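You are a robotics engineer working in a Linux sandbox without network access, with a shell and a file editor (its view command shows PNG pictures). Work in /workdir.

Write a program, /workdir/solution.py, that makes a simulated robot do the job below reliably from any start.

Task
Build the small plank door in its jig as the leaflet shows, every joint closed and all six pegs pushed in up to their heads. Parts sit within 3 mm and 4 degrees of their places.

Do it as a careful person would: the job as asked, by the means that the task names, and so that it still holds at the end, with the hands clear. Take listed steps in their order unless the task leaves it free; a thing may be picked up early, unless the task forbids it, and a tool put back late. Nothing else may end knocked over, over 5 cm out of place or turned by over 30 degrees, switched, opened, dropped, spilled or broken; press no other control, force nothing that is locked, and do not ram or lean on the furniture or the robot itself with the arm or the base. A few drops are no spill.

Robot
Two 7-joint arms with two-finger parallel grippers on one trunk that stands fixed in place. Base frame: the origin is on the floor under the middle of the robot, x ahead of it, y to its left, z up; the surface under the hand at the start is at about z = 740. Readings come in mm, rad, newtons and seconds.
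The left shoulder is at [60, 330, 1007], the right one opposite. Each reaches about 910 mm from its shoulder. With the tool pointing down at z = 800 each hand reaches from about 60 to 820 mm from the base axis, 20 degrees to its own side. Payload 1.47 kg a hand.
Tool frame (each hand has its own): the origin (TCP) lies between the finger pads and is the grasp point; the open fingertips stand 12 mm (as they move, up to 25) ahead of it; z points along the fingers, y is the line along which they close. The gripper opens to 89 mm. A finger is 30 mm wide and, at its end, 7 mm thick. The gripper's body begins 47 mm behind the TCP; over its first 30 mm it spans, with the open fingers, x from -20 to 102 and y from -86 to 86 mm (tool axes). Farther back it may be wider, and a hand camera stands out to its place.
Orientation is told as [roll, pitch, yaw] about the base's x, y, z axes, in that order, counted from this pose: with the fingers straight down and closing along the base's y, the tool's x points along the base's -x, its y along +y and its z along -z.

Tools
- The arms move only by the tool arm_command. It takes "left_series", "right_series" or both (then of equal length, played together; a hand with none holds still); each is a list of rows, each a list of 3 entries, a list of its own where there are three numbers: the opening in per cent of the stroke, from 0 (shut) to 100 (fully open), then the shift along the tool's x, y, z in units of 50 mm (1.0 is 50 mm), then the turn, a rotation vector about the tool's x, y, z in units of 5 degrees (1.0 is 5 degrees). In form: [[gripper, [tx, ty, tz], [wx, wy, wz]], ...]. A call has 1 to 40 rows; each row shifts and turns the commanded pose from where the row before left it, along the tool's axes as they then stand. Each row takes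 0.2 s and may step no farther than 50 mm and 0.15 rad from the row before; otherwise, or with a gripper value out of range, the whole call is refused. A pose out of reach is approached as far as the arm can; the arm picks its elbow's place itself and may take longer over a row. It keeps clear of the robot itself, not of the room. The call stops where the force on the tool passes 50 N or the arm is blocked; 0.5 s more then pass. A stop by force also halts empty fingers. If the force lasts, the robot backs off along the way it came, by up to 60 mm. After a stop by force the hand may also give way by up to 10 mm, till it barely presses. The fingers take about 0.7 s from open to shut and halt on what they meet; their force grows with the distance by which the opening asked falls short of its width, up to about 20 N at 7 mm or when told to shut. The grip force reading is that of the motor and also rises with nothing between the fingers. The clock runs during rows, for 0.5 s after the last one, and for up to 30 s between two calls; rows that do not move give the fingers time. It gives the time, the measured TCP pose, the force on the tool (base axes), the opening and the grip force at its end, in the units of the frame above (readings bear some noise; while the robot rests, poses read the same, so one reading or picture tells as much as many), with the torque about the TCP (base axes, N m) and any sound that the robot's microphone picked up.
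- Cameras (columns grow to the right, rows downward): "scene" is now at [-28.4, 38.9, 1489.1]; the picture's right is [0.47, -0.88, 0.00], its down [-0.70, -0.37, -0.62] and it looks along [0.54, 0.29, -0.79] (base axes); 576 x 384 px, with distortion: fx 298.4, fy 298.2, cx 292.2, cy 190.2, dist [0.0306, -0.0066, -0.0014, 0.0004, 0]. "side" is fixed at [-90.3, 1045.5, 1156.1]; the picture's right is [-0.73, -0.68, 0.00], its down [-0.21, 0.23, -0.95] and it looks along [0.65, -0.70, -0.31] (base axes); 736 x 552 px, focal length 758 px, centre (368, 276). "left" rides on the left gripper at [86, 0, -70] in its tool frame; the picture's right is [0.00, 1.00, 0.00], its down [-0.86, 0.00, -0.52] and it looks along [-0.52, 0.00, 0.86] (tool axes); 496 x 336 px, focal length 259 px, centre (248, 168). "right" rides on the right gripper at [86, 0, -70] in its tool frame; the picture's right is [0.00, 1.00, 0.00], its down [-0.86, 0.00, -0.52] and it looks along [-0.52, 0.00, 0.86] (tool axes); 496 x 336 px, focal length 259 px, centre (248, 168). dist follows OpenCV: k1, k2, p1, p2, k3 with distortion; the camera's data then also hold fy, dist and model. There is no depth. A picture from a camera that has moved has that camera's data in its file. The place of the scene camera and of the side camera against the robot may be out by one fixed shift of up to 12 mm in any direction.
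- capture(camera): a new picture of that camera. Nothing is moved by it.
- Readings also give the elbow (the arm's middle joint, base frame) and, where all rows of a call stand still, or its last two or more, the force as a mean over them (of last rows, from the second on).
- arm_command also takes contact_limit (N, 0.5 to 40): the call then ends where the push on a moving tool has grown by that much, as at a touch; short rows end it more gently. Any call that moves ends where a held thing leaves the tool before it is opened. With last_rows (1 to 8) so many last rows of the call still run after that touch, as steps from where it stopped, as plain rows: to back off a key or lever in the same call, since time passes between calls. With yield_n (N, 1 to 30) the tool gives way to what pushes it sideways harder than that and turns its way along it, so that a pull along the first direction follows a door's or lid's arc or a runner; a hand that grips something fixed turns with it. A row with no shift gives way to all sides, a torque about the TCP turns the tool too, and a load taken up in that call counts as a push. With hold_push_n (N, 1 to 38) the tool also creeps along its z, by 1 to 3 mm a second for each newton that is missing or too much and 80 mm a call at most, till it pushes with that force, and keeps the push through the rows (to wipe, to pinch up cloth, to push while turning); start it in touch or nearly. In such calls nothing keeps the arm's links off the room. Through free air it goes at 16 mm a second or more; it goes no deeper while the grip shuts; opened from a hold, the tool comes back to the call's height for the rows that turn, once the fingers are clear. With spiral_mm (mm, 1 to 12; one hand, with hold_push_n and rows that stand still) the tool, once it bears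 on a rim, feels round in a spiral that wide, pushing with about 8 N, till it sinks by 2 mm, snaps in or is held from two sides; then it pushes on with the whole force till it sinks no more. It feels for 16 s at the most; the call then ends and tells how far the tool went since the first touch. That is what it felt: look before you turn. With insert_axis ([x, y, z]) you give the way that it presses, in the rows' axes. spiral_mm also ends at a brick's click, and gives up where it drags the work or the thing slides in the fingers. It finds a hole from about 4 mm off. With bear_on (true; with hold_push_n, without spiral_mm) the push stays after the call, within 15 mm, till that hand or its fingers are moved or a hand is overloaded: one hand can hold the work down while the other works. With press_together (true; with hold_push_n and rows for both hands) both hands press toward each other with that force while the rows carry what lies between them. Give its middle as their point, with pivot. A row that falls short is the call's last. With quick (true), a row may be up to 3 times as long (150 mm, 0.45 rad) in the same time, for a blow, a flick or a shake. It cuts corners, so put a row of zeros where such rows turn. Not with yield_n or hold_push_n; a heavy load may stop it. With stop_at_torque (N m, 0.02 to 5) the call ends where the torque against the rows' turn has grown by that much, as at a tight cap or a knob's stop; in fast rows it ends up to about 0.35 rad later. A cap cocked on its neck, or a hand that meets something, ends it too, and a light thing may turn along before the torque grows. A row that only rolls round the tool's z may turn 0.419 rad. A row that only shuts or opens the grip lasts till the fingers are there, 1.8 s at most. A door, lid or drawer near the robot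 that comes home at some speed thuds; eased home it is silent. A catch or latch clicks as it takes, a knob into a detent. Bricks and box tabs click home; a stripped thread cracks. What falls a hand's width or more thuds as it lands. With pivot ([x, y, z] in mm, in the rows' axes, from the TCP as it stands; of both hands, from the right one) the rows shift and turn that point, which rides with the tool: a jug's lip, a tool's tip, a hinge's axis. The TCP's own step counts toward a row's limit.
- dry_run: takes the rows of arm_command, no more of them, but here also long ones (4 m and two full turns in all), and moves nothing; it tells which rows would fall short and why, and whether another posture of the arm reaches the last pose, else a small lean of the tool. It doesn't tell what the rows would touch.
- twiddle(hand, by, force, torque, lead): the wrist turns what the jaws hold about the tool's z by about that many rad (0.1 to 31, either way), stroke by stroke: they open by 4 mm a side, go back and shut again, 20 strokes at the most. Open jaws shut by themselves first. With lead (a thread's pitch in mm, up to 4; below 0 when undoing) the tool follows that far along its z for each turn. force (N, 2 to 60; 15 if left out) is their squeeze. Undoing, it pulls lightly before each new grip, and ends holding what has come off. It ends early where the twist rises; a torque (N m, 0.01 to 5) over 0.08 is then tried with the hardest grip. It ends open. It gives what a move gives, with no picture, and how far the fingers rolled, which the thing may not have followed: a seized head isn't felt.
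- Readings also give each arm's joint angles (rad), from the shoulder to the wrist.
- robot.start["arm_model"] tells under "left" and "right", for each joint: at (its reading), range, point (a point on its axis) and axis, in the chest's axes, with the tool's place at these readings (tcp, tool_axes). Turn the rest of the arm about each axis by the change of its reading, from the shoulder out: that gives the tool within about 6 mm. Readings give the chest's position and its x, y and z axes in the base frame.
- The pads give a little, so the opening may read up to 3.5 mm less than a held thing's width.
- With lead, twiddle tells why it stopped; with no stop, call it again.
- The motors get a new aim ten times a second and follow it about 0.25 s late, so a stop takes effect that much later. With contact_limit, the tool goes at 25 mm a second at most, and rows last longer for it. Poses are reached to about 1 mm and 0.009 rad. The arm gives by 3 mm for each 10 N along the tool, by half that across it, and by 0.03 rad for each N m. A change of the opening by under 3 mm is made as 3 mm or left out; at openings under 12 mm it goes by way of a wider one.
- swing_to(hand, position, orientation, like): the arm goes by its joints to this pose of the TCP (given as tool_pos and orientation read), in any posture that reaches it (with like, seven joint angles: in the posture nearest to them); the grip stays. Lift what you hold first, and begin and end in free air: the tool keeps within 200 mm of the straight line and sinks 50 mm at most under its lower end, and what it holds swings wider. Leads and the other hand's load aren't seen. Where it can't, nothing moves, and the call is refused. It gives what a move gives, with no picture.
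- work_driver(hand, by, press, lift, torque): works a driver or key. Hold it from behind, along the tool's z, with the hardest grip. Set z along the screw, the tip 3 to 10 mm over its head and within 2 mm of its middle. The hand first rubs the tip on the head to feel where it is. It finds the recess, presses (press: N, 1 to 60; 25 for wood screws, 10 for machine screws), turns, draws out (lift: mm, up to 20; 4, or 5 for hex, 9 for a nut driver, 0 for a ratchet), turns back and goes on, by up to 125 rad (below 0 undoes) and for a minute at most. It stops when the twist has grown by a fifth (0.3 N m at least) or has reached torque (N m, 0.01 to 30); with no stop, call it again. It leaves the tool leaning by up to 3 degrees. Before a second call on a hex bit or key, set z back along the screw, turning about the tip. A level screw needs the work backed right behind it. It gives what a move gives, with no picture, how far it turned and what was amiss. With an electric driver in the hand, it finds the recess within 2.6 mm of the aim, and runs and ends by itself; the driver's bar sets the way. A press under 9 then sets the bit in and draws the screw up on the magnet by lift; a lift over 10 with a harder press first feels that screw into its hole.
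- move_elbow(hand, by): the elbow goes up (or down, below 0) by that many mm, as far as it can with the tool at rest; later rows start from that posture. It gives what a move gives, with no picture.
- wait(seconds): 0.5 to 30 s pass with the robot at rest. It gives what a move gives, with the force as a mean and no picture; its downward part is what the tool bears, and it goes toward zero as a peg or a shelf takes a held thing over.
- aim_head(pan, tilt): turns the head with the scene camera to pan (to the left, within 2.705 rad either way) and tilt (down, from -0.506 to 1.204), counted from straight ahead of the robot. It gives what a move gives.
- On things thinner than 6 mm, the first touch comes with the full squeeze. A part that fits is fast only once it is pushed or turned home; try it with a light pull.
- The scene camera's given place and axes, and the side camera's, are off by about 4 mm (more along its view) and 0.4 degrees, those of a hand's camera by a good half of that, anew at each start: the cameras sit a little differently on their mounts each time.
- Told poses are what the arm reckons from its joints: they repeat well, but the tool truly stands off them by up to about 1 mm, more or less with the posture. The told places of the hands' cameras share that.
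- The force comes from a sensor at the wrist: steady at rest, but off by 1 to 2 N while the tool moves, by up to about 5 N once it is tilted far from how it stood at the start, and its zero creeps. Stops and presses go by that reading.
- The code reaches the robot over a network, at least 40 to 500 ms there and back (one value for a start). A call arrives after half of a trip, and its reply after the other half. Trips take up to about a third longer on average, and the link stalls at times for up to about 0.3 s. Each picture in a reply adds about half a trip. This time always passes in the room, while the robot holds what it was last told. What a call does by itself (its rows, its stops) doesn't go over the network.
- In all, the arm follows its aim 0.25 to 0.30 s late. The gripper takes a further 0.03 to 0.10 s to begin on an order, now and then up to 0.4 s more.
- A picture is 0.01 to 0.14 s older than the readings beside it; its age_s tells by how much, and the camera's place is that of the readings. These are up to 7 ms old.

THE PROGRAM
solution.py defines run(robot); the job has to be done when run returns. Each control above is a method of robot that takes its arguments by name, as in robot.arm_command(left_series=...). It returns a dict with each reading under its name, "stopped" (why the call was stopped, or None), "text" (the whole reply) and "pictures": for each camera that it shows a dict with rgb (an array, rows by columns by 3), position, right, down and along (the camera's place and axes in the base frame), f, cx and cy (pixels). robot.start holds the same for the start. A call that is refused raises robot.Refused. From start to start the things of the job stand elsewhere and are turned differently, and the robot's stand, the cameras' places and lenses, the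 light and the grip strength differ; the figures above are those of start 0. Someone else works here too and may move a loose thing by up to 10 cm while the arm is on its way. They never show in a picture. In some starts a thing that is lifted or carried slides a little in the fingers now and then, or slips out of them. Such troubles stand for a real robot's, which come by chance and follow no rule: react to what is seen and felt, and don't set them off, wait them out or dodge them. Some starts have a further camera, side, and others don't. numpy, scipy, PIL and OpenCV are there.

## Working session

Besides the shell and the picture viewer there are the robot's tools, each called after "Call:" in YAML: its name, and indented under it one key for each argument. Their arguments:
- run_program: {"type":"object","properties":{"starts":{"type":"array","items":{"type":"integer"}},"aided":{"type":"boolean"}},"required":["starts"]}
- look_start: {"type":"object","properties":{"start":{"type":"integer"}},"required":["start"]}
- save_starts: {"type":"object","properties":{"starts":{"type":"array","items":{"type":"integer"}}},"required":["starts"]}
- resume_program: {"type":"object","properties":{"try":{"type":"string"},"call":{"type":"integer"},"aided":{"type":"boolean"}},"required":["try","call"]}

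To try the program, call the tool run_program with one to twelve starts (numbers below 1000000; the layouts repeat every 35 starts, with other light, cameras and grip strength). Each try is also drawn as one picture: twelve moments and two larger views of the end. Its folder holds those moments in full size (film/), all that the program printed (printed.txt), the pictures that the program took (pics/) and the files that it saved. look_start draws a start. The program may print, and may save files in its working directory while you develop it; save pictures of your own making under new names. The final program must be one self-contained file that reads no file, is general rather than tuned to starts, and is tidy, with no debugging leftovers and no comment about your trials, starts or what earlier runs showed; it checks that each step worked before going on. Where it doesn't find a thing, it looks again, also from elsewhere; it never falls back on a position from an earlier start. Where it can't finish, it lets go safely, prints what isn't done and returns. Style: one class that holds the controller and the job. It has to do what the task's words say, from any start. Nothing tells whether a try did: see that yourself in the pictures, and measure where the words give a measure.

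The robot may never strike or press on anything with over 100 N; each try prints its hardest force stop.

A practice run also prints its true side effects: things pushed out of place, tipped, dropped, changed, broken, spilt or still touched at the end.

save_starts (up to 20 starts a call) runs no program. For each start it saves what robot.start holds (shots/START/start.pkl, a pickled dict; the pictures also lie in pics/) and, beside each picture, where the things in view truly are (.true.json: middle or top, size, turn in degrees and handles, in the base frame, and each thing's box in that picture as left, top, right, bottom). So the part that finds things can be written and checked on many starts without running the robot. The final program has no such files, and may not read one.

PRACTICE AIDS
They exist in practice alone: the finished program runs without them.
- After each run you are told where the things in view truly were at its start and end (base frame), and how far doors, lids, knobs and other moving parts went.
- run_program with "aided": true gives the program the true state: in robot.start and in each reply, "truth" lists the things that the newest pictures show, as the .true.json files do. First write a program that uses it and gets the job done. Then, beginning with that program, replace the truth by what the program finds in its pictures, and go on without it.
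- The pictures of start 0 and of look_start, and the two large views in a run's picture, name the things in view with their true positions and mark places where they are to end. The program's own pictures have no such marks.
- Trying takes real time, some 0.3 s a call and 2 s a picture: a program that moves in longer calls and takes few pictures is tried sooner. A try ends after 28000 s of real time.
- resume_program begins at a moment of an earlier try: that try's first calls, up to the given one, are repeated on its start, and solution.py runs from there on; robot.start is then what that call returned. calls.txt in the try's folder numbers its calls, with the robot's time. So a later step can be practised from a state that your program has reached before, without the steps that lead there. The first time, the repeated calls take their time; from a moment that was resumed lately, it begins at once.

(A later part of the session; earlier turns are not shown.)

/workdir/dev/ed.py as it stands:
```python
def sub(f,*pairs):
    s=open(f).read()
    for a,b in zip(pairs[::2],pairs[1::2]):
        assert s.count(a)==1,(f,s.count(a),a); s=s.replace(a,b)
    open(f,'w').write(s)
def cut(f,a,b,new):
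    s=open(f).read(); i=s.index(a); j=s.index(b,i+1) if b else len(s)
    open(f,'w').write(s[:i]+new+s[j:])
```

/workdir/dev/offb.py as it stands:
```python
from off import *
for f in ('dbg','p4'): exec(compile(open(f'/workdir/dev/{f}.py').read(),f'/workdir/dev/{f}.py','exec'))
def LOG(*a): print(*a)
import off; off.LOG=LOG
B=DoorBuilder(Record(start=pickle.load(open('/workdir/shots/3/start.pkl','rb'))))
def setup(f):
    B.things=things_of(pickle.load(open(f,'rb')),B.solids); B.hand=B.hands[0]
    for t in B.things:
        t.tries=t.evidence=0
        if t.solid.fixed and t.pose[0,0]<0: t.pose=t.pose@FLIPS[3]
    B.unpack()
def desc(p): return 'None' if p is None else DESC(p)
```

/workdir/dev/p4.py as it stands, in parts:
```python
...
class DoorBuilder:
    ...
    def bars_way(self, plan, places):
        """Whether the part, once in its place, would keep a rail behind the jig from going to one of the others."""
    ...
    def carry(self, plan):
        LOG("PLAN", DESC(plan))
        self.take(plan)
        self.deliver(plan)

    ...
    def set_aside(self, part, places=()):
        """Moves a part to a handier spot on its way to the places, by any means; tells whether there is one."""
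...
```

```bash
cd /workdir/dev; sed -n 455,755p p4.py
```

```text
    def leaflet(self):
        """The places in the door, step by step."""
        def place(kind, origin, flips, gates, anchors=(), axis=-Z, force=12, **more):
            return make_place(self.jig.pose @ shift(origin), [FLIPS[f] for f in flips], gates, kind, anchors,
                              self.jig.pose[:3, :3] @ axis, force=force, **more)

        lower = place("stile", (0, 0, 50), (0, 3), (24,), probes=np.r_[PROBES[:9] / 2, PROBES[1:9]])
        rails = [place("end rail" if y else "middle rail", (0, y, 130), flips, (39,), [(lower, (0, y, 20))])
                 for y, flips in zip(JOINTS, ((0, 2), (0, 1, 2, 3), (1, 3)))]
        boards = [[place("board", (0, 85 * s, z), (0, 1, 2, 3), (262 - z, 223 - z),
                         [(rails[1], (0, 20 * s, 60)), (rails[1 + s], (0, -15 * s, 60))], slide=min(195 - z, 80))
                   for s in SIDES] for z in (96, 162)]
        upper = place("stile", (0, 0, 210), (1, 2), (39,), [(rail, (0, 0, 99)) for rail in rails])
        pegs = [place("peg", (-3, y, z + up), (0,), (30,), [(stile, (-11, y, up))], X, **more)
                for stile, z, up, more in ((lower, 50, -3, dict(slide=12)), (upper, 210, 3, dict(force=8, give=15, price=5)))
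                for y in JOINTS]
        return [[lower], rails, *boards, [upper], pegs]

    def goal(self, place):
        """The place's pose, corrected by where the parts that make it up really stand."""
        anchors = [(other, point) for other, point in place.anchors if other.part]
        if not anchors:
            return place.pose
        wanted = np.array([apply(other.pose, point) for other, point in anchors])
        errors = np.array([apply(other.part.pose @ other.flip, point) for other, point in anchors]) - wanted
        arms = wanted - wanted.mean(0)
        twist = np.cross(arms, errors)[:, 2].sum() / (np.square(arms).sum() + 1)
        return shift(errors.mean(0)) @ place.pose @ turn(Z * twist)

    def misfit(self, part, place):
        """How far the part's corners stand beside the place and short of it, and which way round it is."""
        corners, goal, fits = block(*zip(part.solid.low, part.solid.high)), self.goal(place), []
        for flip in place.flips:
            errors = apply(goal @ flip, corners) - apply(pick_pose(part), corners)
            fits.append((norm(np.cross(errors, place.axis), axis=1).max(), (errors @ place.axis).max(), flip))
        return min(fits, key=lambda fit: fit[0])

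    def feasible(self, poses, width):
        """Which of the poses, all turned alike, are within the arm's length and keep the hand off the table."""
        lowest = poses[:, 2, 3] - poses[0, 2, 3] - hand_extent(poses[0], width, -Z)
        return (lowest > self.table + 1.5) & (stretch(self.hand.arm, poses) < REACH)

    def options(self, part, places):
        """Every hold on the part that is in reach both where it lies and at one of the places, best first."""
        pose, families, rows = pick_pose(part), [], [np.empty((0, 3))]
        ends = [(place, flip, self.goal(place) @ flip) for place in places for flip in place.flips]
        for grip in part.solid.grips:
            holds = np.tile(grip.tool, (len(grip.origins), 1, 1))
            holds[:, :3, 3] = grip.origins
            picks = pose @ holds
            if not len(picks) or picks[0, 2, 2] > -0.2:
                continue
            usable, takes = self.feasible(picks, grip.width), {}
            for place, flip, goal in ends:
                homes = goal @ holds
                if homes[0, 2, 2] > 0.05 or homes[0, :3, 2] @ place.axis < -0.05:
                    continue
                cameras, length = homes @ MOUNT, np.abs(place.axis @ goal[:3, :3]) @ part.solid.high
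                sights = unit(goal[:3, 3] + place.axis * length - cameras[:, :3, 3])
                blindness = np.maximum(0.85 - sights @ cameras[0, :3, 2], 0) + abs(np.arccos(sights @ place.axis) - 0.5)
                watched = bool(place.anchors) and place.kind != "board"
                costs = (grip.faults + picks[0, 2, 2] + homes[0, 2, 2] + place.price + 2 * blindness * watched
                         + self.random.uniform(0, max(part.tries - 1, 0)))
                entries = shift(-place.axis * (place.depth + 6)) @ homes
                index = np.flatnonzero(usable & self.feasible(homes, grip.width) & self.feasible(entries, grip.width))
                rows.append(np.c_[costs[index], np.full(len(index), len(families)), index])
                families.append(Record(place=place, flip=flip, goal=goal, holds=holds, takes=takes, width=grip.width, tries=0))
        rows = np.vstack(rows)
        for cost, f, i in rows[rows[:, 0].argsort()]:
            family = families[int(f)]
            hold = family.holds[int(i)]
            take = family.takes.setdefault(i, Record(pose=pose @ hold, hold=hold, width=family.width, room=None))
            if family.tries < 1 and take.room != 0:
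                yield Record(part=part, take=take, place=family.place, flip=family.flip, home=family.goal @ hold,
                             cost=cost, family=family, short=None, ease=None)

    def check_take(self, take, solid, cloud):
        """Finds the opening for this hold, and the room that the hand has on its way down to it."""
        take.room, take.back = 0, unit(Z - take.pose[2, 1] * take.pose[:3, 1])
        if hand_room(take.hold, take.width + 5, solid.cloud, 3) > 2:
            own = apply(take.pose @ inverse(take.hold), solid.cloud)
            for gap in (7, 3.5):
                room = self.clearance(take.pose, take.width + 2 * gap, cloud, most=gap)
                if room > max(take.room + 0.5, 0.8) and all(
                        hand_room(shift(up * take.back) @ take.pose, take.width + 2 * gap, points, 1) > 0.8
                        for up in (12, 26, 42, 60) for points in (own, cloud)):
                    take.room, take.opening = room, take.width + 2 * gap
                if take.room > 3:
                    break

    def check_home(self, plan, cloud):
        """Finds how far short of the place the hand has to let go; gives the room it has till there."""
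        place = plan.place

        def room(level):
            return min(self.clearance(shift(-level * place.axis) @ plan.home, width, cloud, most=5)
                       for width in (plan.take.width, plan.take.opening))

        levels, enough = np.arange(0, place.slide + 1, 4), 4 if place.kind == "board" else 1
        plan.short = levels[bisect_left(levels[:-1], enough, key=room)]
        if room(plan.short) < enough:
            return 0
        return min(room(level) for level in np.arange(plan.short, place.depth + 30, 25))

    def approach(self, home, place):
        """Where the hand stops on its way to a place."""
        entry = shift(-place.axis * (place.depth + 6)) @ home
        return self.lifted(entry, 24) if place.axis[2] < -0.5 else shift(-24 * place.axis) @ entry

    def check_path(self, plan):
        """Finds the whole path of a plan; gives the ease with which the arm can follow it."""
        take, place, cloud, best = plan.take, plan.place, self.obstacles(plan.part), 0
        plan.above, plan.steps = shift(60 * take.back) @ take.pose, self.way_out(plan.part)
        plan.out = [shift(step) @ take.pose for step in plan.steps]
        before, load = self.approach(plan.home, place), (plan.part.solid, inverse(take.hold))
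        for long_way in (False, True):
            if best < 0.5 and (carry := self.route(plan.out[1], before, take.width, cloud, load, long_way)):
                path = [*between(plan.above, take.pose), *between(take.pose, plan.out[0]), *between(*plan.out), *carry,
                        *between(before, shift(-place.axis * plan.short) @ plan.home)]
                for ease, _ in self.postures(plan.above, path, take.opening, cloud)[1][:1]:
                    if ease * (1 - 0.3 * long_way) > best:
                        best, plan.path = ease * (1 - 0.3 * long_way), path
        return best

    def plan(self, part, places, most_effort=40):
        """The best way for the active hand to take the part to one of the places, if there is any."""
        options = self.options(part, places if self.way_out(part) else [])
        near_part = self.obstacles(part, part.pose[:3, 3], 200 + part.solid.high.max())
        near_place = {id(place): self.obstacles(part, place.pose[:3, 3], 300) for place in places}
        queue, effort = [(plan.cost, id(plan), plan) for plan in islice(options, 1)], 0
        while queue:
            plan = heappop(queue)[2]
            if plan.ease:
                return plan
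            if effort > most_effort:
                continue
            if plan.short is None:
                for fresh in islice(options, 1):
                    heappush(queue, (fresh.cost, id(fresh), fresh))
                if plan.take.room is None:
                    self.check_take(plan.take, part.solid, near_part)
                room = plan.take.room and self.check_home(plan, near_place[id(plan.place)])
                extra = room >= 1 and 3 / min(room, 4) + 3 / min(plan.take.room, 4) - 1.49 + 3 * plan.short / (plan.place.slide + 4)
                effort += 0.002
            elif plan.family.tries < 1:
                plan.ease = self.check_path(plan)
                plan.family.tries += 1 if plan.ease else 0.5
                extra = plan.ease and 0.01 + 2 * (1 + part.tries) * (1 - plan.ease) ** 3 + 3 * (plan.ease < 0.1)
                effort += 1
            else:
                continue
            if extra:
                plan.cost += extra
                heappush(queue, (plan.cost - 0.3 - 0.3 * bool(plan.ease), id(plan), plan))
        return None

    def way_out(self, part):
        """Shifts, one after another, that take the part clear of its neighbours; none if something lies on it."""
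        others = [t for t in self.things if t is not part and t.solid.wooden]
        skin = apply(part.pose, part.solid.inner)
        length = part.pose[:3, np.argmax(part.solid.high)]
        for first in (0 * Z, -38 * length, 38 * length):
            if first[2] >= min(self.table - 5 - skin[:, 2].min(), 0) and all(
                    (depth_among(others, skin + first + Z * up) > 0).mean() < 0.015 for up in (2, 8, 20, 40, 60)):
                return [first, first + Z * next(up for up in range(75, 999, 25)
                                                if depth_among(others, skin + first + Z * up).max() < -12)]
        return None

    def blockers(self, place):
        """The loose parts that lie in the way to a place."""
        way = np.vstack([apply(shift(-place.axis * level) @ place.pose, self.solids[place.kind].cloud)
                         for level in np.arange(0, place.depth + 40, 15)])
        return [t for t in self.loose() if depth_among([t], way).max() > -3]

    def spots(self, part, flips):
        """Free places where the part can be put down, to be taken anew; the cheapest leave it ready for the door."""
        solid, others, spots = part.solid, [t for t in self.things if t is not part], []

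        if solid.name == "board":
            for rack, (x, y, _), on_end in product(self.all_of("rack"), BOARD_SLOTS, (0, 1)):
                pose = resting(solid, rack.pose @ shift(x, y, 8), turn(X * np.pi / 2 * on_end))
                if all(norm((t.pose - pose)[:3, 3] * (1, 0.2, 0.2 + (t is part))) > 20 for t in self.loose()):
                    spots.append(make_place(pose, FLIPS, (16,), price=x / 40 + 8 * on_end - 16))
        if solid.name == "stile":
            for base, yaw, roll in product(self.all_of("stand") + self.all_of("peg block"), (0, -0.7, 0.7), (-0.3, 0.3)):
                pose = resting(solid, base.pose @ shift(Z * base.solid.high[2]) @ turn(Z * yaw), turn(Y * roll))
                if base.solid.name == "stand" or not yaw:
                    spots.append(make_place(pose, flips, price=10))
        flat = turn(Y * np.pi / 2 * (solid.name not in ("stile", "peg")))
        for price, base in self.clearings(part, flat)[:30:3]:
            spots.append(make_place(resting(solid, base, flat), flips, price=price))
            if solid.name == "stile":
                spots.append(make_place(resting(solid, base, turn(Y * 0.6)), FLIPS, price=price + 18))
            if "rail" in solid.name:
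                spots.append(make_place(resting(solid, base, turn(X * np.pi / 2) @ flat), FLIPS, price=price + 4))
        return [s for s in spots if overlap(Record(solid=solid, pose=s.pose), others) < 0.01]

    def clearings(self, part, spin):
        """Prices and frames on the bench where the part, turned so in that frame, has room; the handiest first."""
        solid, cloud, found = part.solid, self.obstacles(part)[::4] * (X + Y) + Z * self.table, []
        grid = self.jig.pose @ shift(*self.random.uniform(-50, 0, 2), 0)
        for x, y, yaw in product(range(-140, 170, 50), range(-310, 560, 50), np.radians(np.arange(-90, 91, 30))):
            base = shift(apply(grid, (x, y, 0))) @ turn(Z * yaw)
            room = -depth_in(solid, apply(inverse(base @ spin), cloud)).max()
            if room > 20 and (apply(base @ spin, solid.cloud) - self.jig.pose[:3, 3] > CORNER).all():
                length, price = (base @ spin)[:3, np.argmax(solid.high)], 40 / min(room, 60) + 2 * (x > 0 and abs(y) < 250)
                for hand, weight in ((self.hands[0], "rail" in solid.name), (self.hand, 0)):
                    out = (base[:3, 3] - hand.arm.points[0]) * (X + Y)
                    far = np.clip(norm(out) / 30 - 22, 0, 2)
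                    price += abs(norm(out) - 500) / 200 + far + (weight + far) * (1 - abs(unit(out) @ length))
                found.append((price, base))
        return sorted(found, key=lambda f: f[0])

    def leads_on(self, hand, part, pose, places):
        """Whether the hand could take the part from that pose to one of the places; true if none are given."""
        before, part.pose, self.hand = (part.pose, self.hand), pose, hand
        possible = not places or self.plan(part, places, 12)
        part.pose, self.hand = before
        return bool(possible)

    def bars_way(self, plan, places):
        """Whether the part, once in its place, would keep a rail behind the jig from going to one of the others."""
        part, jig = plan.part, self.jig.pose
        rails = [t for t in self.loose() if t is not part and "rail" in t.solid.name and t.pose[0, 3] > jig[0, 3]]
        rest = [place for place in places if place is not plan.place]
        before, part.pose = part.pose, plan.place.pose
        open_ways = all(self.leads_on(self.hand, t, t.pose, [p for p in rest if p.kind == t.solid.name]) for t in rails)
        part.pose = before
        if not open_ways: LOG("BARS", part.solid.name)
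        return not open_ways

    def detour(self, part, places):
        """The best plan for the active hand to put the part down where it can go on to one of the places."""
        stile = part.solid.name == "stile"
        spots = self.spots(part, places[0].flips if places and stile else FLIPS)
        for _ in range(8):
            plan = self.plan(part, [s for s in spots if s.gates], 20)
            plan = plan or self.plan(part, [s for s in spots if not s.gates], 20)
            if not plan or stile or self.leads_on(self.hands[0], part, plan.place.pose @ plan.flip, places):
                return plan
            plan.place.flips = [f for f in plan.place.flips if f is not plan.flip and part.solid.name == "end rail"]
        return None

    def slides(self, part):
        """Ways to slide the part to a clearing, first lengthwise and then across, as its poses at their corners."""
        flat = levelled(part.pose)
        length, cloud = flat[:3, np.argmax(part.solid.high)] * (X + Y), self.obstacles(part)
        tree, rim = cKDTree(cloud[cloud[:, 2] < part.pose[2, 3] + 20, :2]), part.solid.edges[::3, :3]

        def room(pose):
            return np.minimum(tree.query(apply(pose, rim)[:, :2], distance_upper_bound=9)[0] / 9, 1).mean()

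        def widens(a, b):
            step = offset(a, b)
            rooms = [room(nudge(a, step * share)) for share in np.linspace(0, 1, 6 + int(norm(step) / 15))]
            return (np.maximum.accumulate(rooms) - rooms).max() < 0.06

        halts = [halt for run in range(-240, 241, 40) if widens(part.pose, halt := shift(run * length) @ part.pose)]
        ways, used = [], set()
        for price, base in self.clearings(part, flat):
            end = resting(part.solid, base, flat)
            for halt in halts:
                run, across = norm((halt - part.pose)[:2, 3]), norm((end - halt)[:2, 3])
                if across < 200 and norm((end - part.pose)[:2, 3]) > 25:
                    ways.append((price + abs(heading(base[:, 0])) / 3 + (run + across) / 200, halt, end))
        for _, halt, end in sorted(ways, key=lambda way: way[0])[:1500]:
            if id(end) not in used and widens(halt, end):
                used.add(id(end))
                yield part.pose, halt, end

    def drags(self, part):
        """Plans for sliding a part with the fingertips on its top: their opening, and the corners of their path."""
        length, cloud = part.pose[:3, np.argmax(part.solid.high)], self.obstacles(part)
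        down, skin = -top_face(part.pose), apply(part.pose, part.solid.skin[:, :3])
        top, width = skin[skin @ down < (skin @ down).min() + 1].mean(0), np.clip(part.solid.high.max() - 45, 0, 50)
        square = tool_pose(top, lean(-Z, down) + Z * (heading(length) - np.pi / 2))

        def free(pose):
            return stretch(self.hand.arm, pose) < REACH - 10 and self.clearance(pose, width, cloud) > 4

        tools = [touching(square @ turn(Z * spin) @ turn(Y * tilt), width, down, top)
                 for spin in np.radians((0, 180, 90, -90, 45, -45, 135, -135))[:2 if width > 25 else 8]
                 for tilt in (0, 0.3, -0.3, 0.6, -0.6, 0.85, -0.85)]
        tools = [tool for tool in tools if free(tool) and free(shift(0, 0, 50) @ tool)][:10]
        for corners in islice(self.slides(part), 16 * bool(tools)):
            for tool in tools:
                stops = [shift(0, 0, 50) @ tool] + [pose @ inverse(part.pose) @ tool for pose in corners]
                path = [pose for a, b in zip(stops, [*stops[1:], shift(0, 0, 50) @ stops[-1]]) for pose in between(a, b)]
                if all(map(free, path)) and self.postures(stops[0], path, width, cloud)[1]:
                    yield Record(part=part, width=width, stops=stops, path=path, end=corners[-1])
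                    break

    def plan_drag(self, part, places):
        """The best plan to slide the part to where it can be taken to one of the places, or at least be taken."""
        plans = list(islice(self.drags(part), 6))
        sequels = (self.hands[0], places), (self.hand, plans and self.spots(part, FLIPS))
        return next((p for (hand, goals), p in product(sequels, plans) if self.leads_on(hand, part, p.end, goals)), None)

    # ------------------------------------------------------------ handling

    def take(self, plan):
```

```bash
cd /workdir/dev; sed -n 755,1030p p4.py
```

```text
    def take(self, plan):
        """Picks the part up as planned."""
        hand, part, take = self.hand, plan.part, plan.take
        part.tries += 1
        if not (self.travel(plan.above, plan.path, max(take.opening, 70))
                or self.travel(plan.above, plan.path[:6], take.opening)):
            raise RuntimeError("there is no way to the " + part.solid.name)
        self.confirm(part)
        self.open_to(take.opening)
        if not self.feel(pick_pose(part) @ take.hold, 8):
            raise RuntimeError("the fingers met something beside the " + part.solid.name)
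        self.confirm(part)
        miss = offset(pick_pose(part) @ take.hold, hand.pose)
        self.open_to(0)
        if not -5 < hand.width - take.width < 4:
            self.open_to(take.opening)
            raise RuntimeError(f"the fingers didn't get the {part.solid.name}")
        self.held, self.errand, self.grip = part, plan, inverse(nudge(take.hold, miss * (1, 0, 1, 0, 1, 0)))
        if not all(self.feel(goal, 25) for goal in [shift(step) @ hand.aim for step in plan.steps if step.any()]):
            raise RuntimeError(f"the {part.solid.name} didn't come free")

    def check_grip(self):
        """Looks how the held part sits in the fingers; gives the view."""
        view, across, peg = self.snap(), np.abs(self.grip[1, :3]) > 0.7, self.held.solid.name == "peg"
        spread = np.r_[np.where(across, 0.5, 1 if peg else 2), np.where(across, 0.06 if peg else 0.03, 0.008)]
        doubts = [turn(across * angle) for angle in (0, -0.1, 0.1)[:1 + 2 * peg]]
        edge_on = self.hand.width < 10
        if not edge_on and not self.track(self.held, [view], spread, doubts, 12, 3.5):
            raise RuntimeError(f"the {self.held.solid.name} isn't in the fingers as it should be")
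        self.grip = inverse(self.hand.pose) @ self.held.pose
        return view

    def deliver(self, plan):
        """Takes the held part to its place, feels it in and lets go."""
        hand, part, place, aside = self.hand, plan.part, plan.place, np.zeros(3)
        sideways = np.array([np.cross(self.jig.pose[:3, 1], place.axis), self.jig.pose[:3, 1]])

        def at(level):
            return shift(aside - place.axis * level) @ self.goal(place) @ plan.flip @ inverse(self.grip)

        def level_now():
            return (self.goal(place)[:3, 3] - part.pose[:3, 3]) @ place.axis

        self.check_grip()
        if not self.travel(self.approach(at(0), place), between(at(place.depth + 6), at(plan.short))):
            raise RuntimeError(f"there is no way to the place of the {part.solid.name}")
        self.check_grip()
        self.feel(at(place.depth + 6), 5)
        for gate, end in zip(place.gates, [*np.add(place.gates[1:], 6), plan.short + 4 - place.give / 2]):
            for probe in aside + place.probes @ sideways:
                view, aside = self.check_grip(), probe
                for other, _ in place.anchors:
                    self.track(other.part, [view], FINE, least=60)
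                self.feel(at(max(level_now() - 2, gate + 4)), 8)
                entered = self.feel(at(gate - 7), 5, 1) or level_now() < gate - 4
                if entered and part.solid.name == "stile":
                    self.check_grip()
                    entered = self.misfit(part, place)[1] < gate - 3
                LOG("  probe", gate, probe, entered, "level %.1f" % level_now())
                if entered and (self.feel(at(end), place.force, 2.5) or level_now() < max(end + 5, gate - 30, 9)):
                    break
                self.feel(shift(-place.axis * max(gate + 6 - level_now(), 6)) @ hand.aim, 25)
            else:
                raise RuntimeError(f"the {part.solid.name} doesn't enter its place")
        self.feel(at(plan.short or -OVERSHOOT), place.force, 1)
        LOG("  home level %.1f short %d" % (level_now(), plan.short))
        if place.give:
            self.follow(between(hand.aim, at(max(level_now() + place.give, -1.5)), step=1))
        self.let_go(plan.take.opening, -place.axis * (place.depth - plan.short + 35))
        part.pose = self.goal(place) @ plan.flip

    def let_go(self, opening, retreat):
        """Opens the fingers and draws them off the part."""
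        hand, self.held = self.hand, None
        self.open_to(opening)
        if abs(unit(retreat) @ hand.aim[:3, 1]) > 0.3:
            retreat = -60 * hand.aim[:3, 2]
        self.feel(shift(retreat) @ hand.aim, 15)
        self.rise()

    def put_back(self):
        """Lays the held part down where it was taken or, with no way there, where the hand is."""
        plan, part = self.errand, self.held
        if plan.place.axis[2] > -0.5:
            self.feel(shift(-40 * plan.place.axis) @ self.hand.aim, 25)
        self.rise()
        any(self.travel(shift(Z * up) @ plan.out[1]) for up in (0, 60))
        height = -hand_extent(self.hand.aim, plan.take.opening, -Z) - self.table
        self.feel(shift(Z * (2 - height)) @ self.hand.aim, 10, 2.5)
        self.held = None
        self.open_to(plan.take.width + 5)
        self.let_go(plan.take.opening, 50 * Z)
        for other, _ in plan.place.anchors if part.tries > 1 else ():
            self.secure(other.part, other)

    def recover(self):
        """After a setback: gets the hand empty and clear."""
        for _ in range(3):
            with suppress(RuntimeError, self.robot.Refused):
                return self.put_back() if self.held else self.rise()
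        if self.held:
            self.let_go(self.errand.take.opening, 50 * Z)

    def inspect(self, part, place):
        """Looks at a part in the door and at those that it joins."""
        ahead, aside = {"end rail": (0, 0.8), "peg": (0, 0.4)}.get(place.kind, (0.3, 0.4))
        height = 170 + 0.4 * part.solid.high.max()
        views = [view for s in SIDES for view in self.look(part.pose[:3, 3], (0.6 + s * ahead, s * aside), height)]
        for other, _ in place.anchors:
            if not self.track(other.part, views, 2 * FINE, least=60):
                self.secure(other.part, other)
        outward, peg = -place.axis @ part.pose[:3, :3], place.kind == "peg"
        doubts = [shift(outward * level) @ roll for level in np.arange(0, place.depth, 5)
                  for roll in (ROLLS if peg else ROLLS[:1])]
        part.pose = self.goal(place) @ self.misfit(part, place)[2]
        if not self.track(part, views, 1.5 * IN_HOLE if peg else 3 * FINE, doubts):
            self.forget(part)
            raise RuntimeError(f"the {part.solid.name} isn't in its place")
        self.check_groove(part, views)
        LOG("  inspect", part.solid.name, offset(self.goal(place), part.pose @ self.misfit(part, place)[2]) * (1, 1, 1, 57, 57, 57), np.array(self.misfit(part, place)[:2]))

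    def press(self, part, place):
        """Pushes a part home with the tips of the shut fingers; gives how far short they stopped."""
        hand, goal = self.hand, self.goal(place)
        _, gap, flip = self.misfit(part, place)
        slope = (part.pose @ flip)[2, 1]
        raised = np.copysign(min(50 + 5000 * abs(slope), 120), slope) * (place.kind == "stile")
        spot = apply(goal, Y * raised) - place.axis * (np.abs(place.axis @ goal[:3, :3]) @ part.solid.high)
        cloud = self.obstacles(part, spot)
        poses = [self.jig.pose @ tool_pose((0, 0, 0), np.radians(a))
                 for a in product((0, -15, 15), (0, -20, -35, -50), (-90, 90, 0, 180))]
        for pose in sorted(poses, key=lambda p: round(-p[:3, 2] @ place.axis + abs(p[:3, 1] @ place.axis), 2)):
            pose = touching(pose, 0, place.axis, spot)
            near, far = (shift(-place.axis * (gap + d)) @ pose for d in (6, 35))
            if stretch(hand.arm, pose) < REACH and self.clearance(pose, 0, cloud) > 2 and (
                    self.travel(far, between(far, pose), 0)):
                self.feel(near, 8)
                self.feel(shift(place.axis * OVERSHOOT) @ pose, place.force * (1 + gap / (gap + 3)), 1)
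                short = (pose[:3, 3] - hand.pose[:3, 3]) @ place.axis
                LOG("  pressed", short)
                self.follow(between(hand.aim, near, step=1.5) + between(near, far, step=10))
                self.rise()
                return short
        return gap

    def secure(self, part, place):
        """Checks that the part is home, pressing it if not, and only then counts it as built in."""
        board, peg, felt = place.kind == "board", place.kind == "peg", np.inf
        slacks = (3.5, 4.2, 4.8) if board or part.place and not peg else (1.5, 2.2, 2.8)
        part.place = place.part = None
        for slack in slacks:
            self.inspect(part, place)
            beside, gap, flip = self.misfit(part, place)
            if beside > 7:
                break
            if gap < slack or abs(felt) < 1.5 and (board or gap < 5 and not peg):
                part.place, place.part, place.flip = place, part, flip
                return
            felt = self.press(part, place)
        raise RuntimeError(f"the {part.solid.name} doesn't sit right")

    def carry(self, plan):
        LOG("PLAN", DESC(plan))
        self.take(plan)
        self.deliver(plan)

    def drag(self, plan):
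        """Slides a part over the bench with two fingertips pressed on its top."""
        hand, part = self.hand, plan.part
        part.tries += 1
        LOG("PUSH", part.solid.name, part.pose[:3, 3], [s[:3, 3] for s in plan.stops], np.degrees(tool_angles(plan.stops[0])), np.degrees(tool_angles(plan.stops[-1])))
        if not self.travel(plan.stops[0], plan.path, plan.width):
            raise RuntimeError("there is no way to the " + part.solid.name)
        self.confirm(part)
        if not self.feel(shift(0, 0, 6) @ plan.stops[1], 5):
            raise RuntimeError("the fingers met something beside the " + part.solid.name)
        self.feel(shift(0, 0, -4) @ plan.stops[1], 4, 1)
        for stop in plan.stops[2:]:
            self.follow([hand.aim] * 3 + between(hand.aim, stop, step=9), hold_push_n=4)
        part.pose = plan.end
        self.follow(between(hand.aim, shift(0, 0, 50) @ hand.aim))

    def set_aside(self, part, places=()):
        """Moves a part to a handier spot on its way to the places, by any means; tells whether there is one."""
        left, right = self.hands
        means = [(self.detour, self.carry), (self.plan_drag, self.drag)][::-1 if part.tries % 4 == 3 else 1]
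        for hand in (left, right):
            self.hand = hand
            found = next(((act, plan) for planner, act in means if (plan := planner(part, places))), None)
            self.hand = left
            if found and hand is right:
                self.switch_to(right)
                if right.mount is MOUNT:
                    views = self.circle(self.all_of("rack")[0].pose[:3, 3] - 60 * X, 300)
                    calibrate(right, views, [t for t in self.things if t.solid.wooden], False)
                    LOG("right mount", offset(MOUNT, right.mount) * (1, 1, 1, 1e3, 1e3, 1e3), right.arm.zeros * 1e3)
                self.examine(part)
                found = next(((act, plan) for planner, act in means if (plan := planner(part, places))), found)
            if found:
                act, plan = found
                act(plan)
                self.examine(part)
                return True
        return False

    def candidates(self, places):
        """The loose parts for these places: far rails before the door bars the way, and a stile the right way up."""
        parts = [t for t in self.loose() if t.solid.name in [place.kind for place in places]]
        if places[0].kind == "stile":
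            return sorted(parts, key=lambda t: -t.pose[2, 2] * places[0].flips[0][2, 2])[:1]
        return sorted(parts, key=lambda t: (t.tries // 3, t.pose[0, 3] * (-1 if "rail" in t.solid.name else 1)))

    def advance(self, places):
        """Fills one of the places, or makes that easier by moving a part."""
        self.search(places)
        parts, blockers = self.candidates(places), [self.blockers(place) for place in places]
        for part, place in product(parts, places):
            if place.kind == part.solid.name and max(self.misfit(part, place)[:2]) < 4 and not part.tries:
                part.tries += 1
                return self.secure(part, place)
        for part in parts:
            free = [p for p, b in zip(places, blockers) if p.kind == part.solid.name and all(t is part for t in b)]
            if free and self.way_out(part):
                self.examine(part)
                plan = self.plan(part, free)
                if not plan: LOG("PLAN none", part.solid.name, part.pose[:3, 3])
                if (not plan or not part.tries and self.bars_way(plan, places)) and self.set_aside(part, free):
                    return None
                if plan:
                    self.carry(plan)
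                    return self.secure(part, plan.place)
        stuck = sum(blockers, []) or parts
        nearness = [(depth_among(stuck, apply(t.pose, t.solid.cloud)).max(), t) for t in self.loose()]
        for depth, part in sorted(nearness, key=lambda n: 30 * n[1].tries - n[0]):
            if depth > (-60 if part.solid.name in FRAME else -3):
                self.examine(part)
                if self.set_aside(part):
                    return None
        raise RuntimeError("no part can be taken")

    def open_places(self):
        """The empty places of the first step that has any."""
        return next(filter(None, ([place for place in step if not place.part] for step in self.steps)), [])

    def proceed(self):
        """Does the next piece of work; tells whether the door is then finished and checked."""
        self.switch_to(self.hands[0])
        if not self.steps:
            self.survey()
        elif self.open_places():
            self.advance(self.open_places())
        else:
            for place in self.steps[-2] + self.steps[-1]:
                self.secure(place.part, place)
            return True
        return False

    def build(self):
        RESUME(self)
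        patience, most, trouble = 2, -1, None
        while patience:
            CHECKPOINT(self)
            try:
                if self.proceed():
                    break
            except (RuntimeError, self.robot.Refused) as error:
                LOG("SETBACK", error)
                trouble = error
                self.recover()
            built = sum(bool(place.part) for step in self.steps for place in step) if self.steps else -1
            patience, most = (PATIENCE, built) if built > most else (patience - 1, most)
        with suppress(RuntimeError, self.robot.Refused):
            self.park()
        if not patience:
            missing = [place.kind for step in self.steps for place in step if not place.part]
            print(f"Not done: {', '.join(missing) or 'the door'} ({trouble})")
```

```bash
cd /workdir/dev; time python3 t8.py 33r 68r; grep -n "PLAN\|BARS\|SETBACK\|PUSH" ../runs/021_start68/printed.txt | head -30
```

```text
== 33r [572. 289.] s1.00/0(0s) BARS end rail

  ASIDE left end rail at [661. 206. 752.] -> [410. 808. 751.] cost 0.5 ease 0.73 w 40/47 pick [ 0. -1. -85.] home [ 0. -0. 60.] short 0 grip [10. 17. 18.] n36 (4s) 
  end rail at [410. 808. 751.] -> [572. 454. 870.] cost -0.1 ease 0.64 w 40/54 pick [ 9. -5. 60.] home [ -0. -80. 180.] short 0 grip [-18. 0. 4.] n37 (2s) 
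  FAIL no part can be taken (2s) [array([630.26, 470.24, 782.74]), array([603.58, 538.28, 793.4 ])]

== 68r [573. 289.] s1.00/0(0s) BARS end rail

  ASIDE left end rail at [662. 206. 750.] -> [474. 716. 750.] cost 0.7 ease 1.00 w 40/47 pick [ 0. -1. -85.] home [ 0. -0. -180.] short 0 grip [-20. 0. 18.] n30 (3s) 
  end rail at [474. 716. 750.] -> [573. 454. 869.] cost 0.1 ease 0.52 w 40/54 pick [ 0. -0. -180.] home [ -0. -90. 180.] short 0 grip [-15. 0. -10.] n70 (0s) 
  FAIL no part can be taken (2s) [array([631.28, 470.13, 780.94]), array([604.13, 538.05, 792.21])]
real	0m14.510s
user	0m14.418s
sys	0m0.068s
```

```bash
cd /workdir/dev; ls -d ../runs/*_start68 ../runs/*_start33; grep -n "PLAN\|BARS\|SETBACK\|PUSH" ../runs/*_start68/printed.txt | cut -c1-220| head -12; grep -n "PLAN\|BARS\|SETBACK\|PUSH" ../runs/*_start33/printed.txt | cut -c1-220| head -12; ls ../runs/*_start68; cat offb.py
```

```text
../runs/019_start33
../runs/021_start68
calls.txt
film
film.png
log.txt
pics
printed.txt
solution.py
state_0.pkl
state_102.pkl
state_133.pkl
state_179.pkl
state_187.pkl
state_268.pkl
state_307.pkl
state_347.pkl
state_390.pkl
state_432.pkl
state_470.pkl
state_505.pkl
state_516.pkl
state_580.pkl
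state_621.pkl
state_63.pkl
state_658.pkl
state_711.pkl
state_776.pkl
state_816.pkl
things.pkl
views.pkl
from off import *
for f in ('dbg','p4'): exec(compile(open(f'/workdir/dev/{f}.py').read(),f'/workdir/dev/{f}.py','exec'))
def LOG(*a): print(*a)
import off; off.LOG=LOG
B=DoorBuilder(Record(start=pickle.load(open('/workdir/shots/3/start.pkl','rb'))))
def setup(f):
    B.things=things_of(pickle.load(open(f,'rb')),B.solids); B.hand=B.hands[0]
    for t in B.things:
        t.tries=t.evidence=0
        if t.solid.fixed and t.pose[0,0]<0: t.pose=t.pose@FLIPS[3]
    B.unpack()
def desc(p): return 'None' if p is None else DESC(p)
```

```bash
cd /workdir/dev; grep -n "PLAN\|BARS\|SETBACK\|PUSH" ../runs/*_start68/log.txt | cut -c1-220| head -8; grep -n "PLAN\|BARS\|SETBACK\|PUSH" ../runs/*_start33/log.txt | cut -c1-220| head -8; ls ../runs/021_start68/film | head -20
```

```text
95:  298 PLAN stile at [447. 254. 759.] -> [573. 289. 789.] cost -1.7 ease 1.00 w 22/36 pick [ 0. -0. 97.] home [ 0. -0. 90.] short 0 grip [ 0.  0. 12.] n18
154:  357 BARS end rail
155:  360 PLAN end rail at [662. 206. 751.] -> [433. 729. 750.] cost 0.4 ease 0.89 w 40/47 pick [ 0. -0. 95.] home [ 0. -0. 30.] short 0 grip [-9. -5. 18.] n31
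202:  406 PLAN end rail at [432. 730. 751.] -> [572. 124. 869.] cost 0.2 ease 0.46 w 40/54 pick [   0.   -0. -150.] home [ -0. -90. 180.] short 0 grip [-15.  -1. -12.] n34
273:  482 SETBACK the end rail isn't where it was
331:  545 PLAN middle rail at [631. 469. 780.] -> [573. 289. 869.] cost 1.2 ease 0.29 w 50/57 pick [  5.  -7. -69.] home [ -0. -70. 180.] short 0 grip [-24.  -0.  -2.] n34
384:  616 PLAN end rail at [605. 542. 790.] -> [573. 454. 869.] cost -0.5 ease 1.00 w 40/47 pick [-42. -25. 108.] home [ -0. -20.  -0.] short 0 grip [-8.  1. 54.] n31
442:  711 PLAN board at [511. -30. 780.] -> [573. 204. 835.] cost -0.4 ease 1.00 w 8/22 pick [-10.  -0.  90.] home [ 10.  -0. -90.] short 24 grip [-1. -4. 43.] n46
99:  384 PLAN stile at [447. 255. 760.] -> [572. 289. 790.] cost -1.7 ease 1.00 w 22/36 pick [-0.  0. 97.] home [ -0.   0. -90.] short 0 grip [ 0.  0. 12.] n40
219:  482 SETBACK the stile doesn't enter its place
244:  515 PLAN board at [512. -29. 782.] -> [511. -31. 815.] cost -10.3 ease 0.70 w 8/22 pick [-30.  -0. -90.] home [-60.   0.  90.] short 0 grip [ 0. 27.  9.] n41
308:  563 PLAN stile at [446. 255. 760.] -> [572. 289. 790.] cost -1.7 ease 1.00 w 22/36 pick [-0.  0. 97.] home [ 0. -0. 90.] short 0 grip [ 0.  0. 12.] n16
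480:  745 PLAN end rail at [661. 208. 752.] -> [571. 124. 870.] cost -0.0 ease 0.55 w 40/47 pick [ -0.   0. -85.] home [ -0. -90. 180.] short 0 grip [-15.   0.  -9.] n36
631:  907 SETBACK the end rail isn't where it was
689:  964 PLAN middle rail at [630. 471. 782.] -> [572. 289. 870.] cost 0.8 ease 0.31 w 50/57 pick [  5.  -6. -69.] home [ -0. -70. 180.] short 0 grip [-21.  -0.  -2.] n34
742: 1013 PLAN end rail at [605. 542. 789.] -> [572. 454. 870.] cost -0.4 ease 0.95 w 40/54 pick [-42. -25. 109.] home [ -0. -20.  -0.] short 0 grip [-9.  1. 64.] n32
00_0s.png
01_65s.png
02_108s.png
03_213s.png
04_311s.png
05_487s.png
06_674s.png
07_994s.png
08_1168s.png
09_1441s.png
10_1688s.png
11_1995s.png
```

View /workdir/runs/021_start68/film.png

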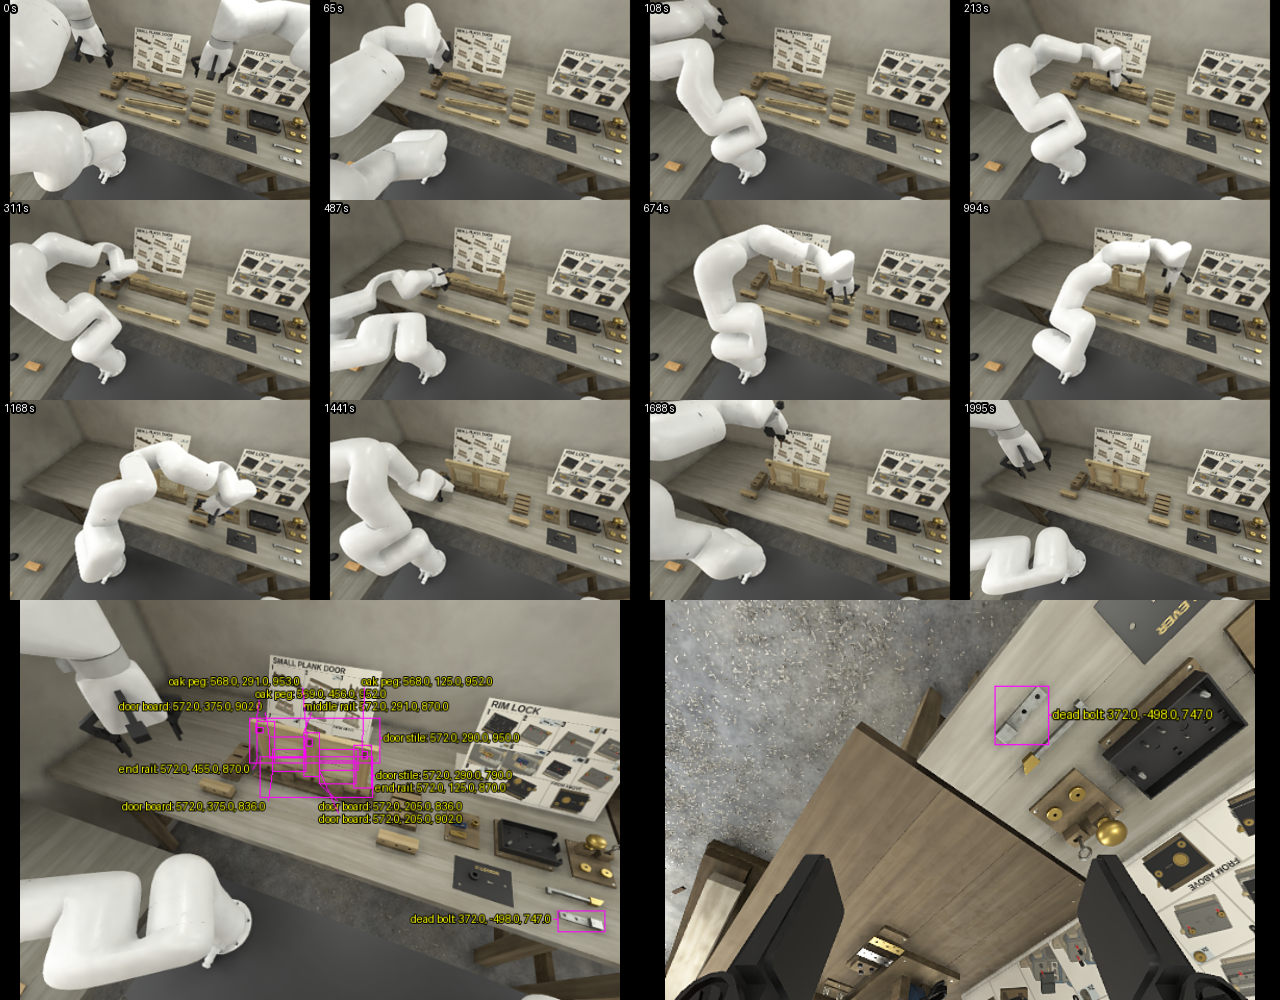

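```bash
cd /workdir/dev; cp p4.py p4_023.py; python3 - <<'E'
from ed import sub
sub('p4.py','''                if (not plan or not part.tries and self.bars_way(plan, places)) and self.set_aside(part, free):
                    return None
                if plan:
                    self.carry(plan)
''','''                barring = plan and part.tries < 2 and self.bars_way(plan, places)
                if barring and part.tries:
                    part.tries += 1
                elif (barring or not plan) and self.set_aside(part, free):
                    return None
                elif plan:
                    self.carry(plan)
''')
E
time python3 t8.py 33r 68r
```

```text
== 33r [572. 289.] s1.00/0(0s) BARS end rail

  ASIDE left end rail at [661. 206. 752.] -> [410. 808. 751.] cost 0.5 ease 0.73 w 40/47 pick [ 0. -1. -85.] home [ 0. -0. 60.] short 0 grip [10. 17. 18.] n36 (4s) BARS end rail

  DRAG left middle rail [array([631., 457.]), array([631., 457.]), array([686., 319.])] [23.  1. 24.] [ 0. -0. -6.] (3s) 
  middle rail at [686. 319. 751.] -> [572. 289. 870.] cost 0.1 ease 0.70 w 50/64 pick [ 59. -8. -98.] home [ -0. -30. -0.] short 0 grip [-17. 0. 10.] n57 (4s) 
  end rail at [604. 538. 793.] -> [572. 454. 870.] cost -0.5 ease 1.00 w 40/54 pick [-46. -23. 111.] home [ -0. -20. -0.] short 0 grip [-8. 0. 53.] n32 (0s) 
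  end rail at [410. 808. 751.] -> [571. 124. 870.] cost 1.2 ease 0.46 w 40/54 pick [ -17. 10. -120.] home [ -0. -70. 180.] short 0 grip [-20. 0. -2.] n38 (3s) 
== 68r [573. 289.] s1.00/0(0s) BARS end rail

  ASIDE left end rail at [662. 206. 750.] -> [439. 764. 750.] cost 0.5 ease 0.68 w 40/47 pick [ 0. -1. 95.] home [-0. 0. 30.] short 0 grip [-17. -10. 18.] n32 (3s) BARS end rail

  DRAG left middle rail [array([632., 457.]), array([632., 457.]), array([679., 322.])] [  23.    1. -156.] [  0.   0. 174.] (2s) 
  middle rail at [679. 322. 750.] -> [573. 289. 869.] cost 0.5 ease 0.44 w 50/64 pick [20. -3. 82.] home [ -0. -70. 180.] short 0 grip [-18. 0. -2.] n34 (3s) 
  end rail at [604. 538. 792.] -> [572. 124. 869.] cost -0.7 ease 0.83 w 40/54 pick [-47. -21. 114.] home [ 0. 20. 180.] short 0 grip [ 8. -0. 53.] n39 (0s) 
  end rail at [439. 764. 750.] -> [573. 454. 869.] cost 0.3 ease 0.53 w 40/54 pick [ -0. 0. -150.] home [ -0. -90. 180.] short 0 grip [-15. 0. -10.] n66 (0s) 
real	0m26.237s
user	0m26.142s
sys	0m0.076s
```

```bash
cd /workdir/dev; sed -n 255,335p ../runs/021_start68/log.txt | grep -v "   move\|swing" | cut -c1-200; (time python3 t8.py 56r 73r 77r 89r 36r 40r 43r 10r 46r 15r 17r 18r) > /tmp/a.txt 2>&1 & (time python3 t8.py 9r 14r 20r 26r 27r 39r 35r 48r 58r 22r 31r) > /tmp/b.txt 2>&1; wait; grep -c . /tmp/a.txt /tmp/b.txt; grep -h "==\|FAIL\|BARS\|real" /tmp/a.txt /tmp/b.txt | cut -c1-150
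```

```text
  466    text every row is in reach
  470    view 49
  470   track stile 375 [0.7] [572.86 289.15 788.79] [ 0.2  -0.24  0.57  0.17  0.03  0.01]
  470   track end rail 321 [0.61 0.52 0.42 0.4  0.39 0.36 0.33 0.3 ] [571.43 123.91 868.54] [-0.49 -0.21  0.05 -0.11  0.1   0.48]
  470   groove [0.03 0.64]
  470   inspect end rail [-0.49 -0.21  0.05 -0.11  0.1   0.48] [0.97 0.11]
  470 CHECKPOINT 179 view 50
  471    text every row is in reach
  474    view 50
  478    text every row is in reach
  480    view 51
  481   FAILTRACK middle rail 334 [0.   0.37] [629.63 469.08 782.45] [-1.78 -1.69 -0.29 -1.41  1.66  0.16]
  482   FAILTRACK end rail 326 [0.37 0.37 0.38] [604.93 539.37 789.26] [ 3.09  1.23  0.12 -0.75  1.81  6.33]
  482 SETBACK the end rail isn't where it was
  482 CHECKPOINT 187 view 52
  484    text every row is in reach
  486    view 52
  486    text every row is in reach
  488    view 53
  488    text every row is in reach
  490    view 54
  490    text every row is in reach
  492    view 55
  493    text every row is in reach
  495    view 56
  495    text every row is in reach
  497    view 57
  497    text every row is in reach
  499    view 58
  504   find middle rail 0.72 0.72 [631.23 469.82 781.48]
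  506    text every row is in reach
  508    view 59
  508    text every row is in reach
  509    view 60
  510    text every row is in reach
  511    view 61
  512    text every row is in reach
  514    view 62
  516    text every row is in reach
  518    view 63
  518    text every row is in reach
  520    view 64
  520    text every row is in reach
  522    view 65
  525   find end rail 0.68 0.68 [606.33 541.27 788.06]
  530    text every row is in reach
  532    view 66
  533    text every row is in reach
  535    view 67
  535   track middle rail 364 [0.71] [631.1  468.74 780.45] [ 0.51  0.64 -1.26  0.17 -0.09 -0.2 ]
  536   track end rail unseen 153
  545 PLAN middle rail at [631. 469. 780.] -> [573. 289. 869.] cost 1.2 ease 0.29 w 50/57 pick [  5.  -7. -69.] home [ -0. -70. 180.] short 0 grip [-24.  -0.  -2.] n34
  553    text every row is in reach
/tmp/a.txt:51
/tmp/b.txt:54
== 56r [622. 240.] s1.00/0(0s) PLAN none end rail [753.43 582.51 751.02]
== 73r [721. 240.] s1.00/0(0s) 
== 77r [622. 240.] 
  FAIL no part can be taken (8s) [array([471.84, 218.58, 759.2 ])]
== 89r [672. 239.] s1.00/0(0s) 
== 36r [622. 289.] s0.70/0(0s) 
== 40r [572. 340.] s1.00/0(0s) 
== 43r [521. 239.] s0.56/0(0s) 
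== 10r [622. 240.] s1.00/0(0s) 
== 46r [622. 241.] s1.00/0(0s) 
== 15r [623. 240.] s1.00/0(0s) 
== 17r [622. 241.] s1.00/0(0s) 
== 18r [572. 290.] 
real	1m3.600s
== 9r [622. 290.] s1.00/0(0s) 
== 14r [671. 241.] s0.70/0(0s) PLAN none middle rail [788.57 647.11 751.78]
== 20r [672. 240.] s0.70/0(0s) 
== 26r [522. 241.] s1.00/0(0s) 
== 27r [622. 291.] s1.00/0(0s) 
== 39r [672. 341.] s1.00/0(0s) BARS middle rail
== 35r [522. 340.] s1.00/0(0s) BARS middle rail
== 48r [622. 240.] 
== 58r [672. 290.] 
== 22r [622. 240.] 
== 31r [521. 240.] 
real	1m37.671s
```

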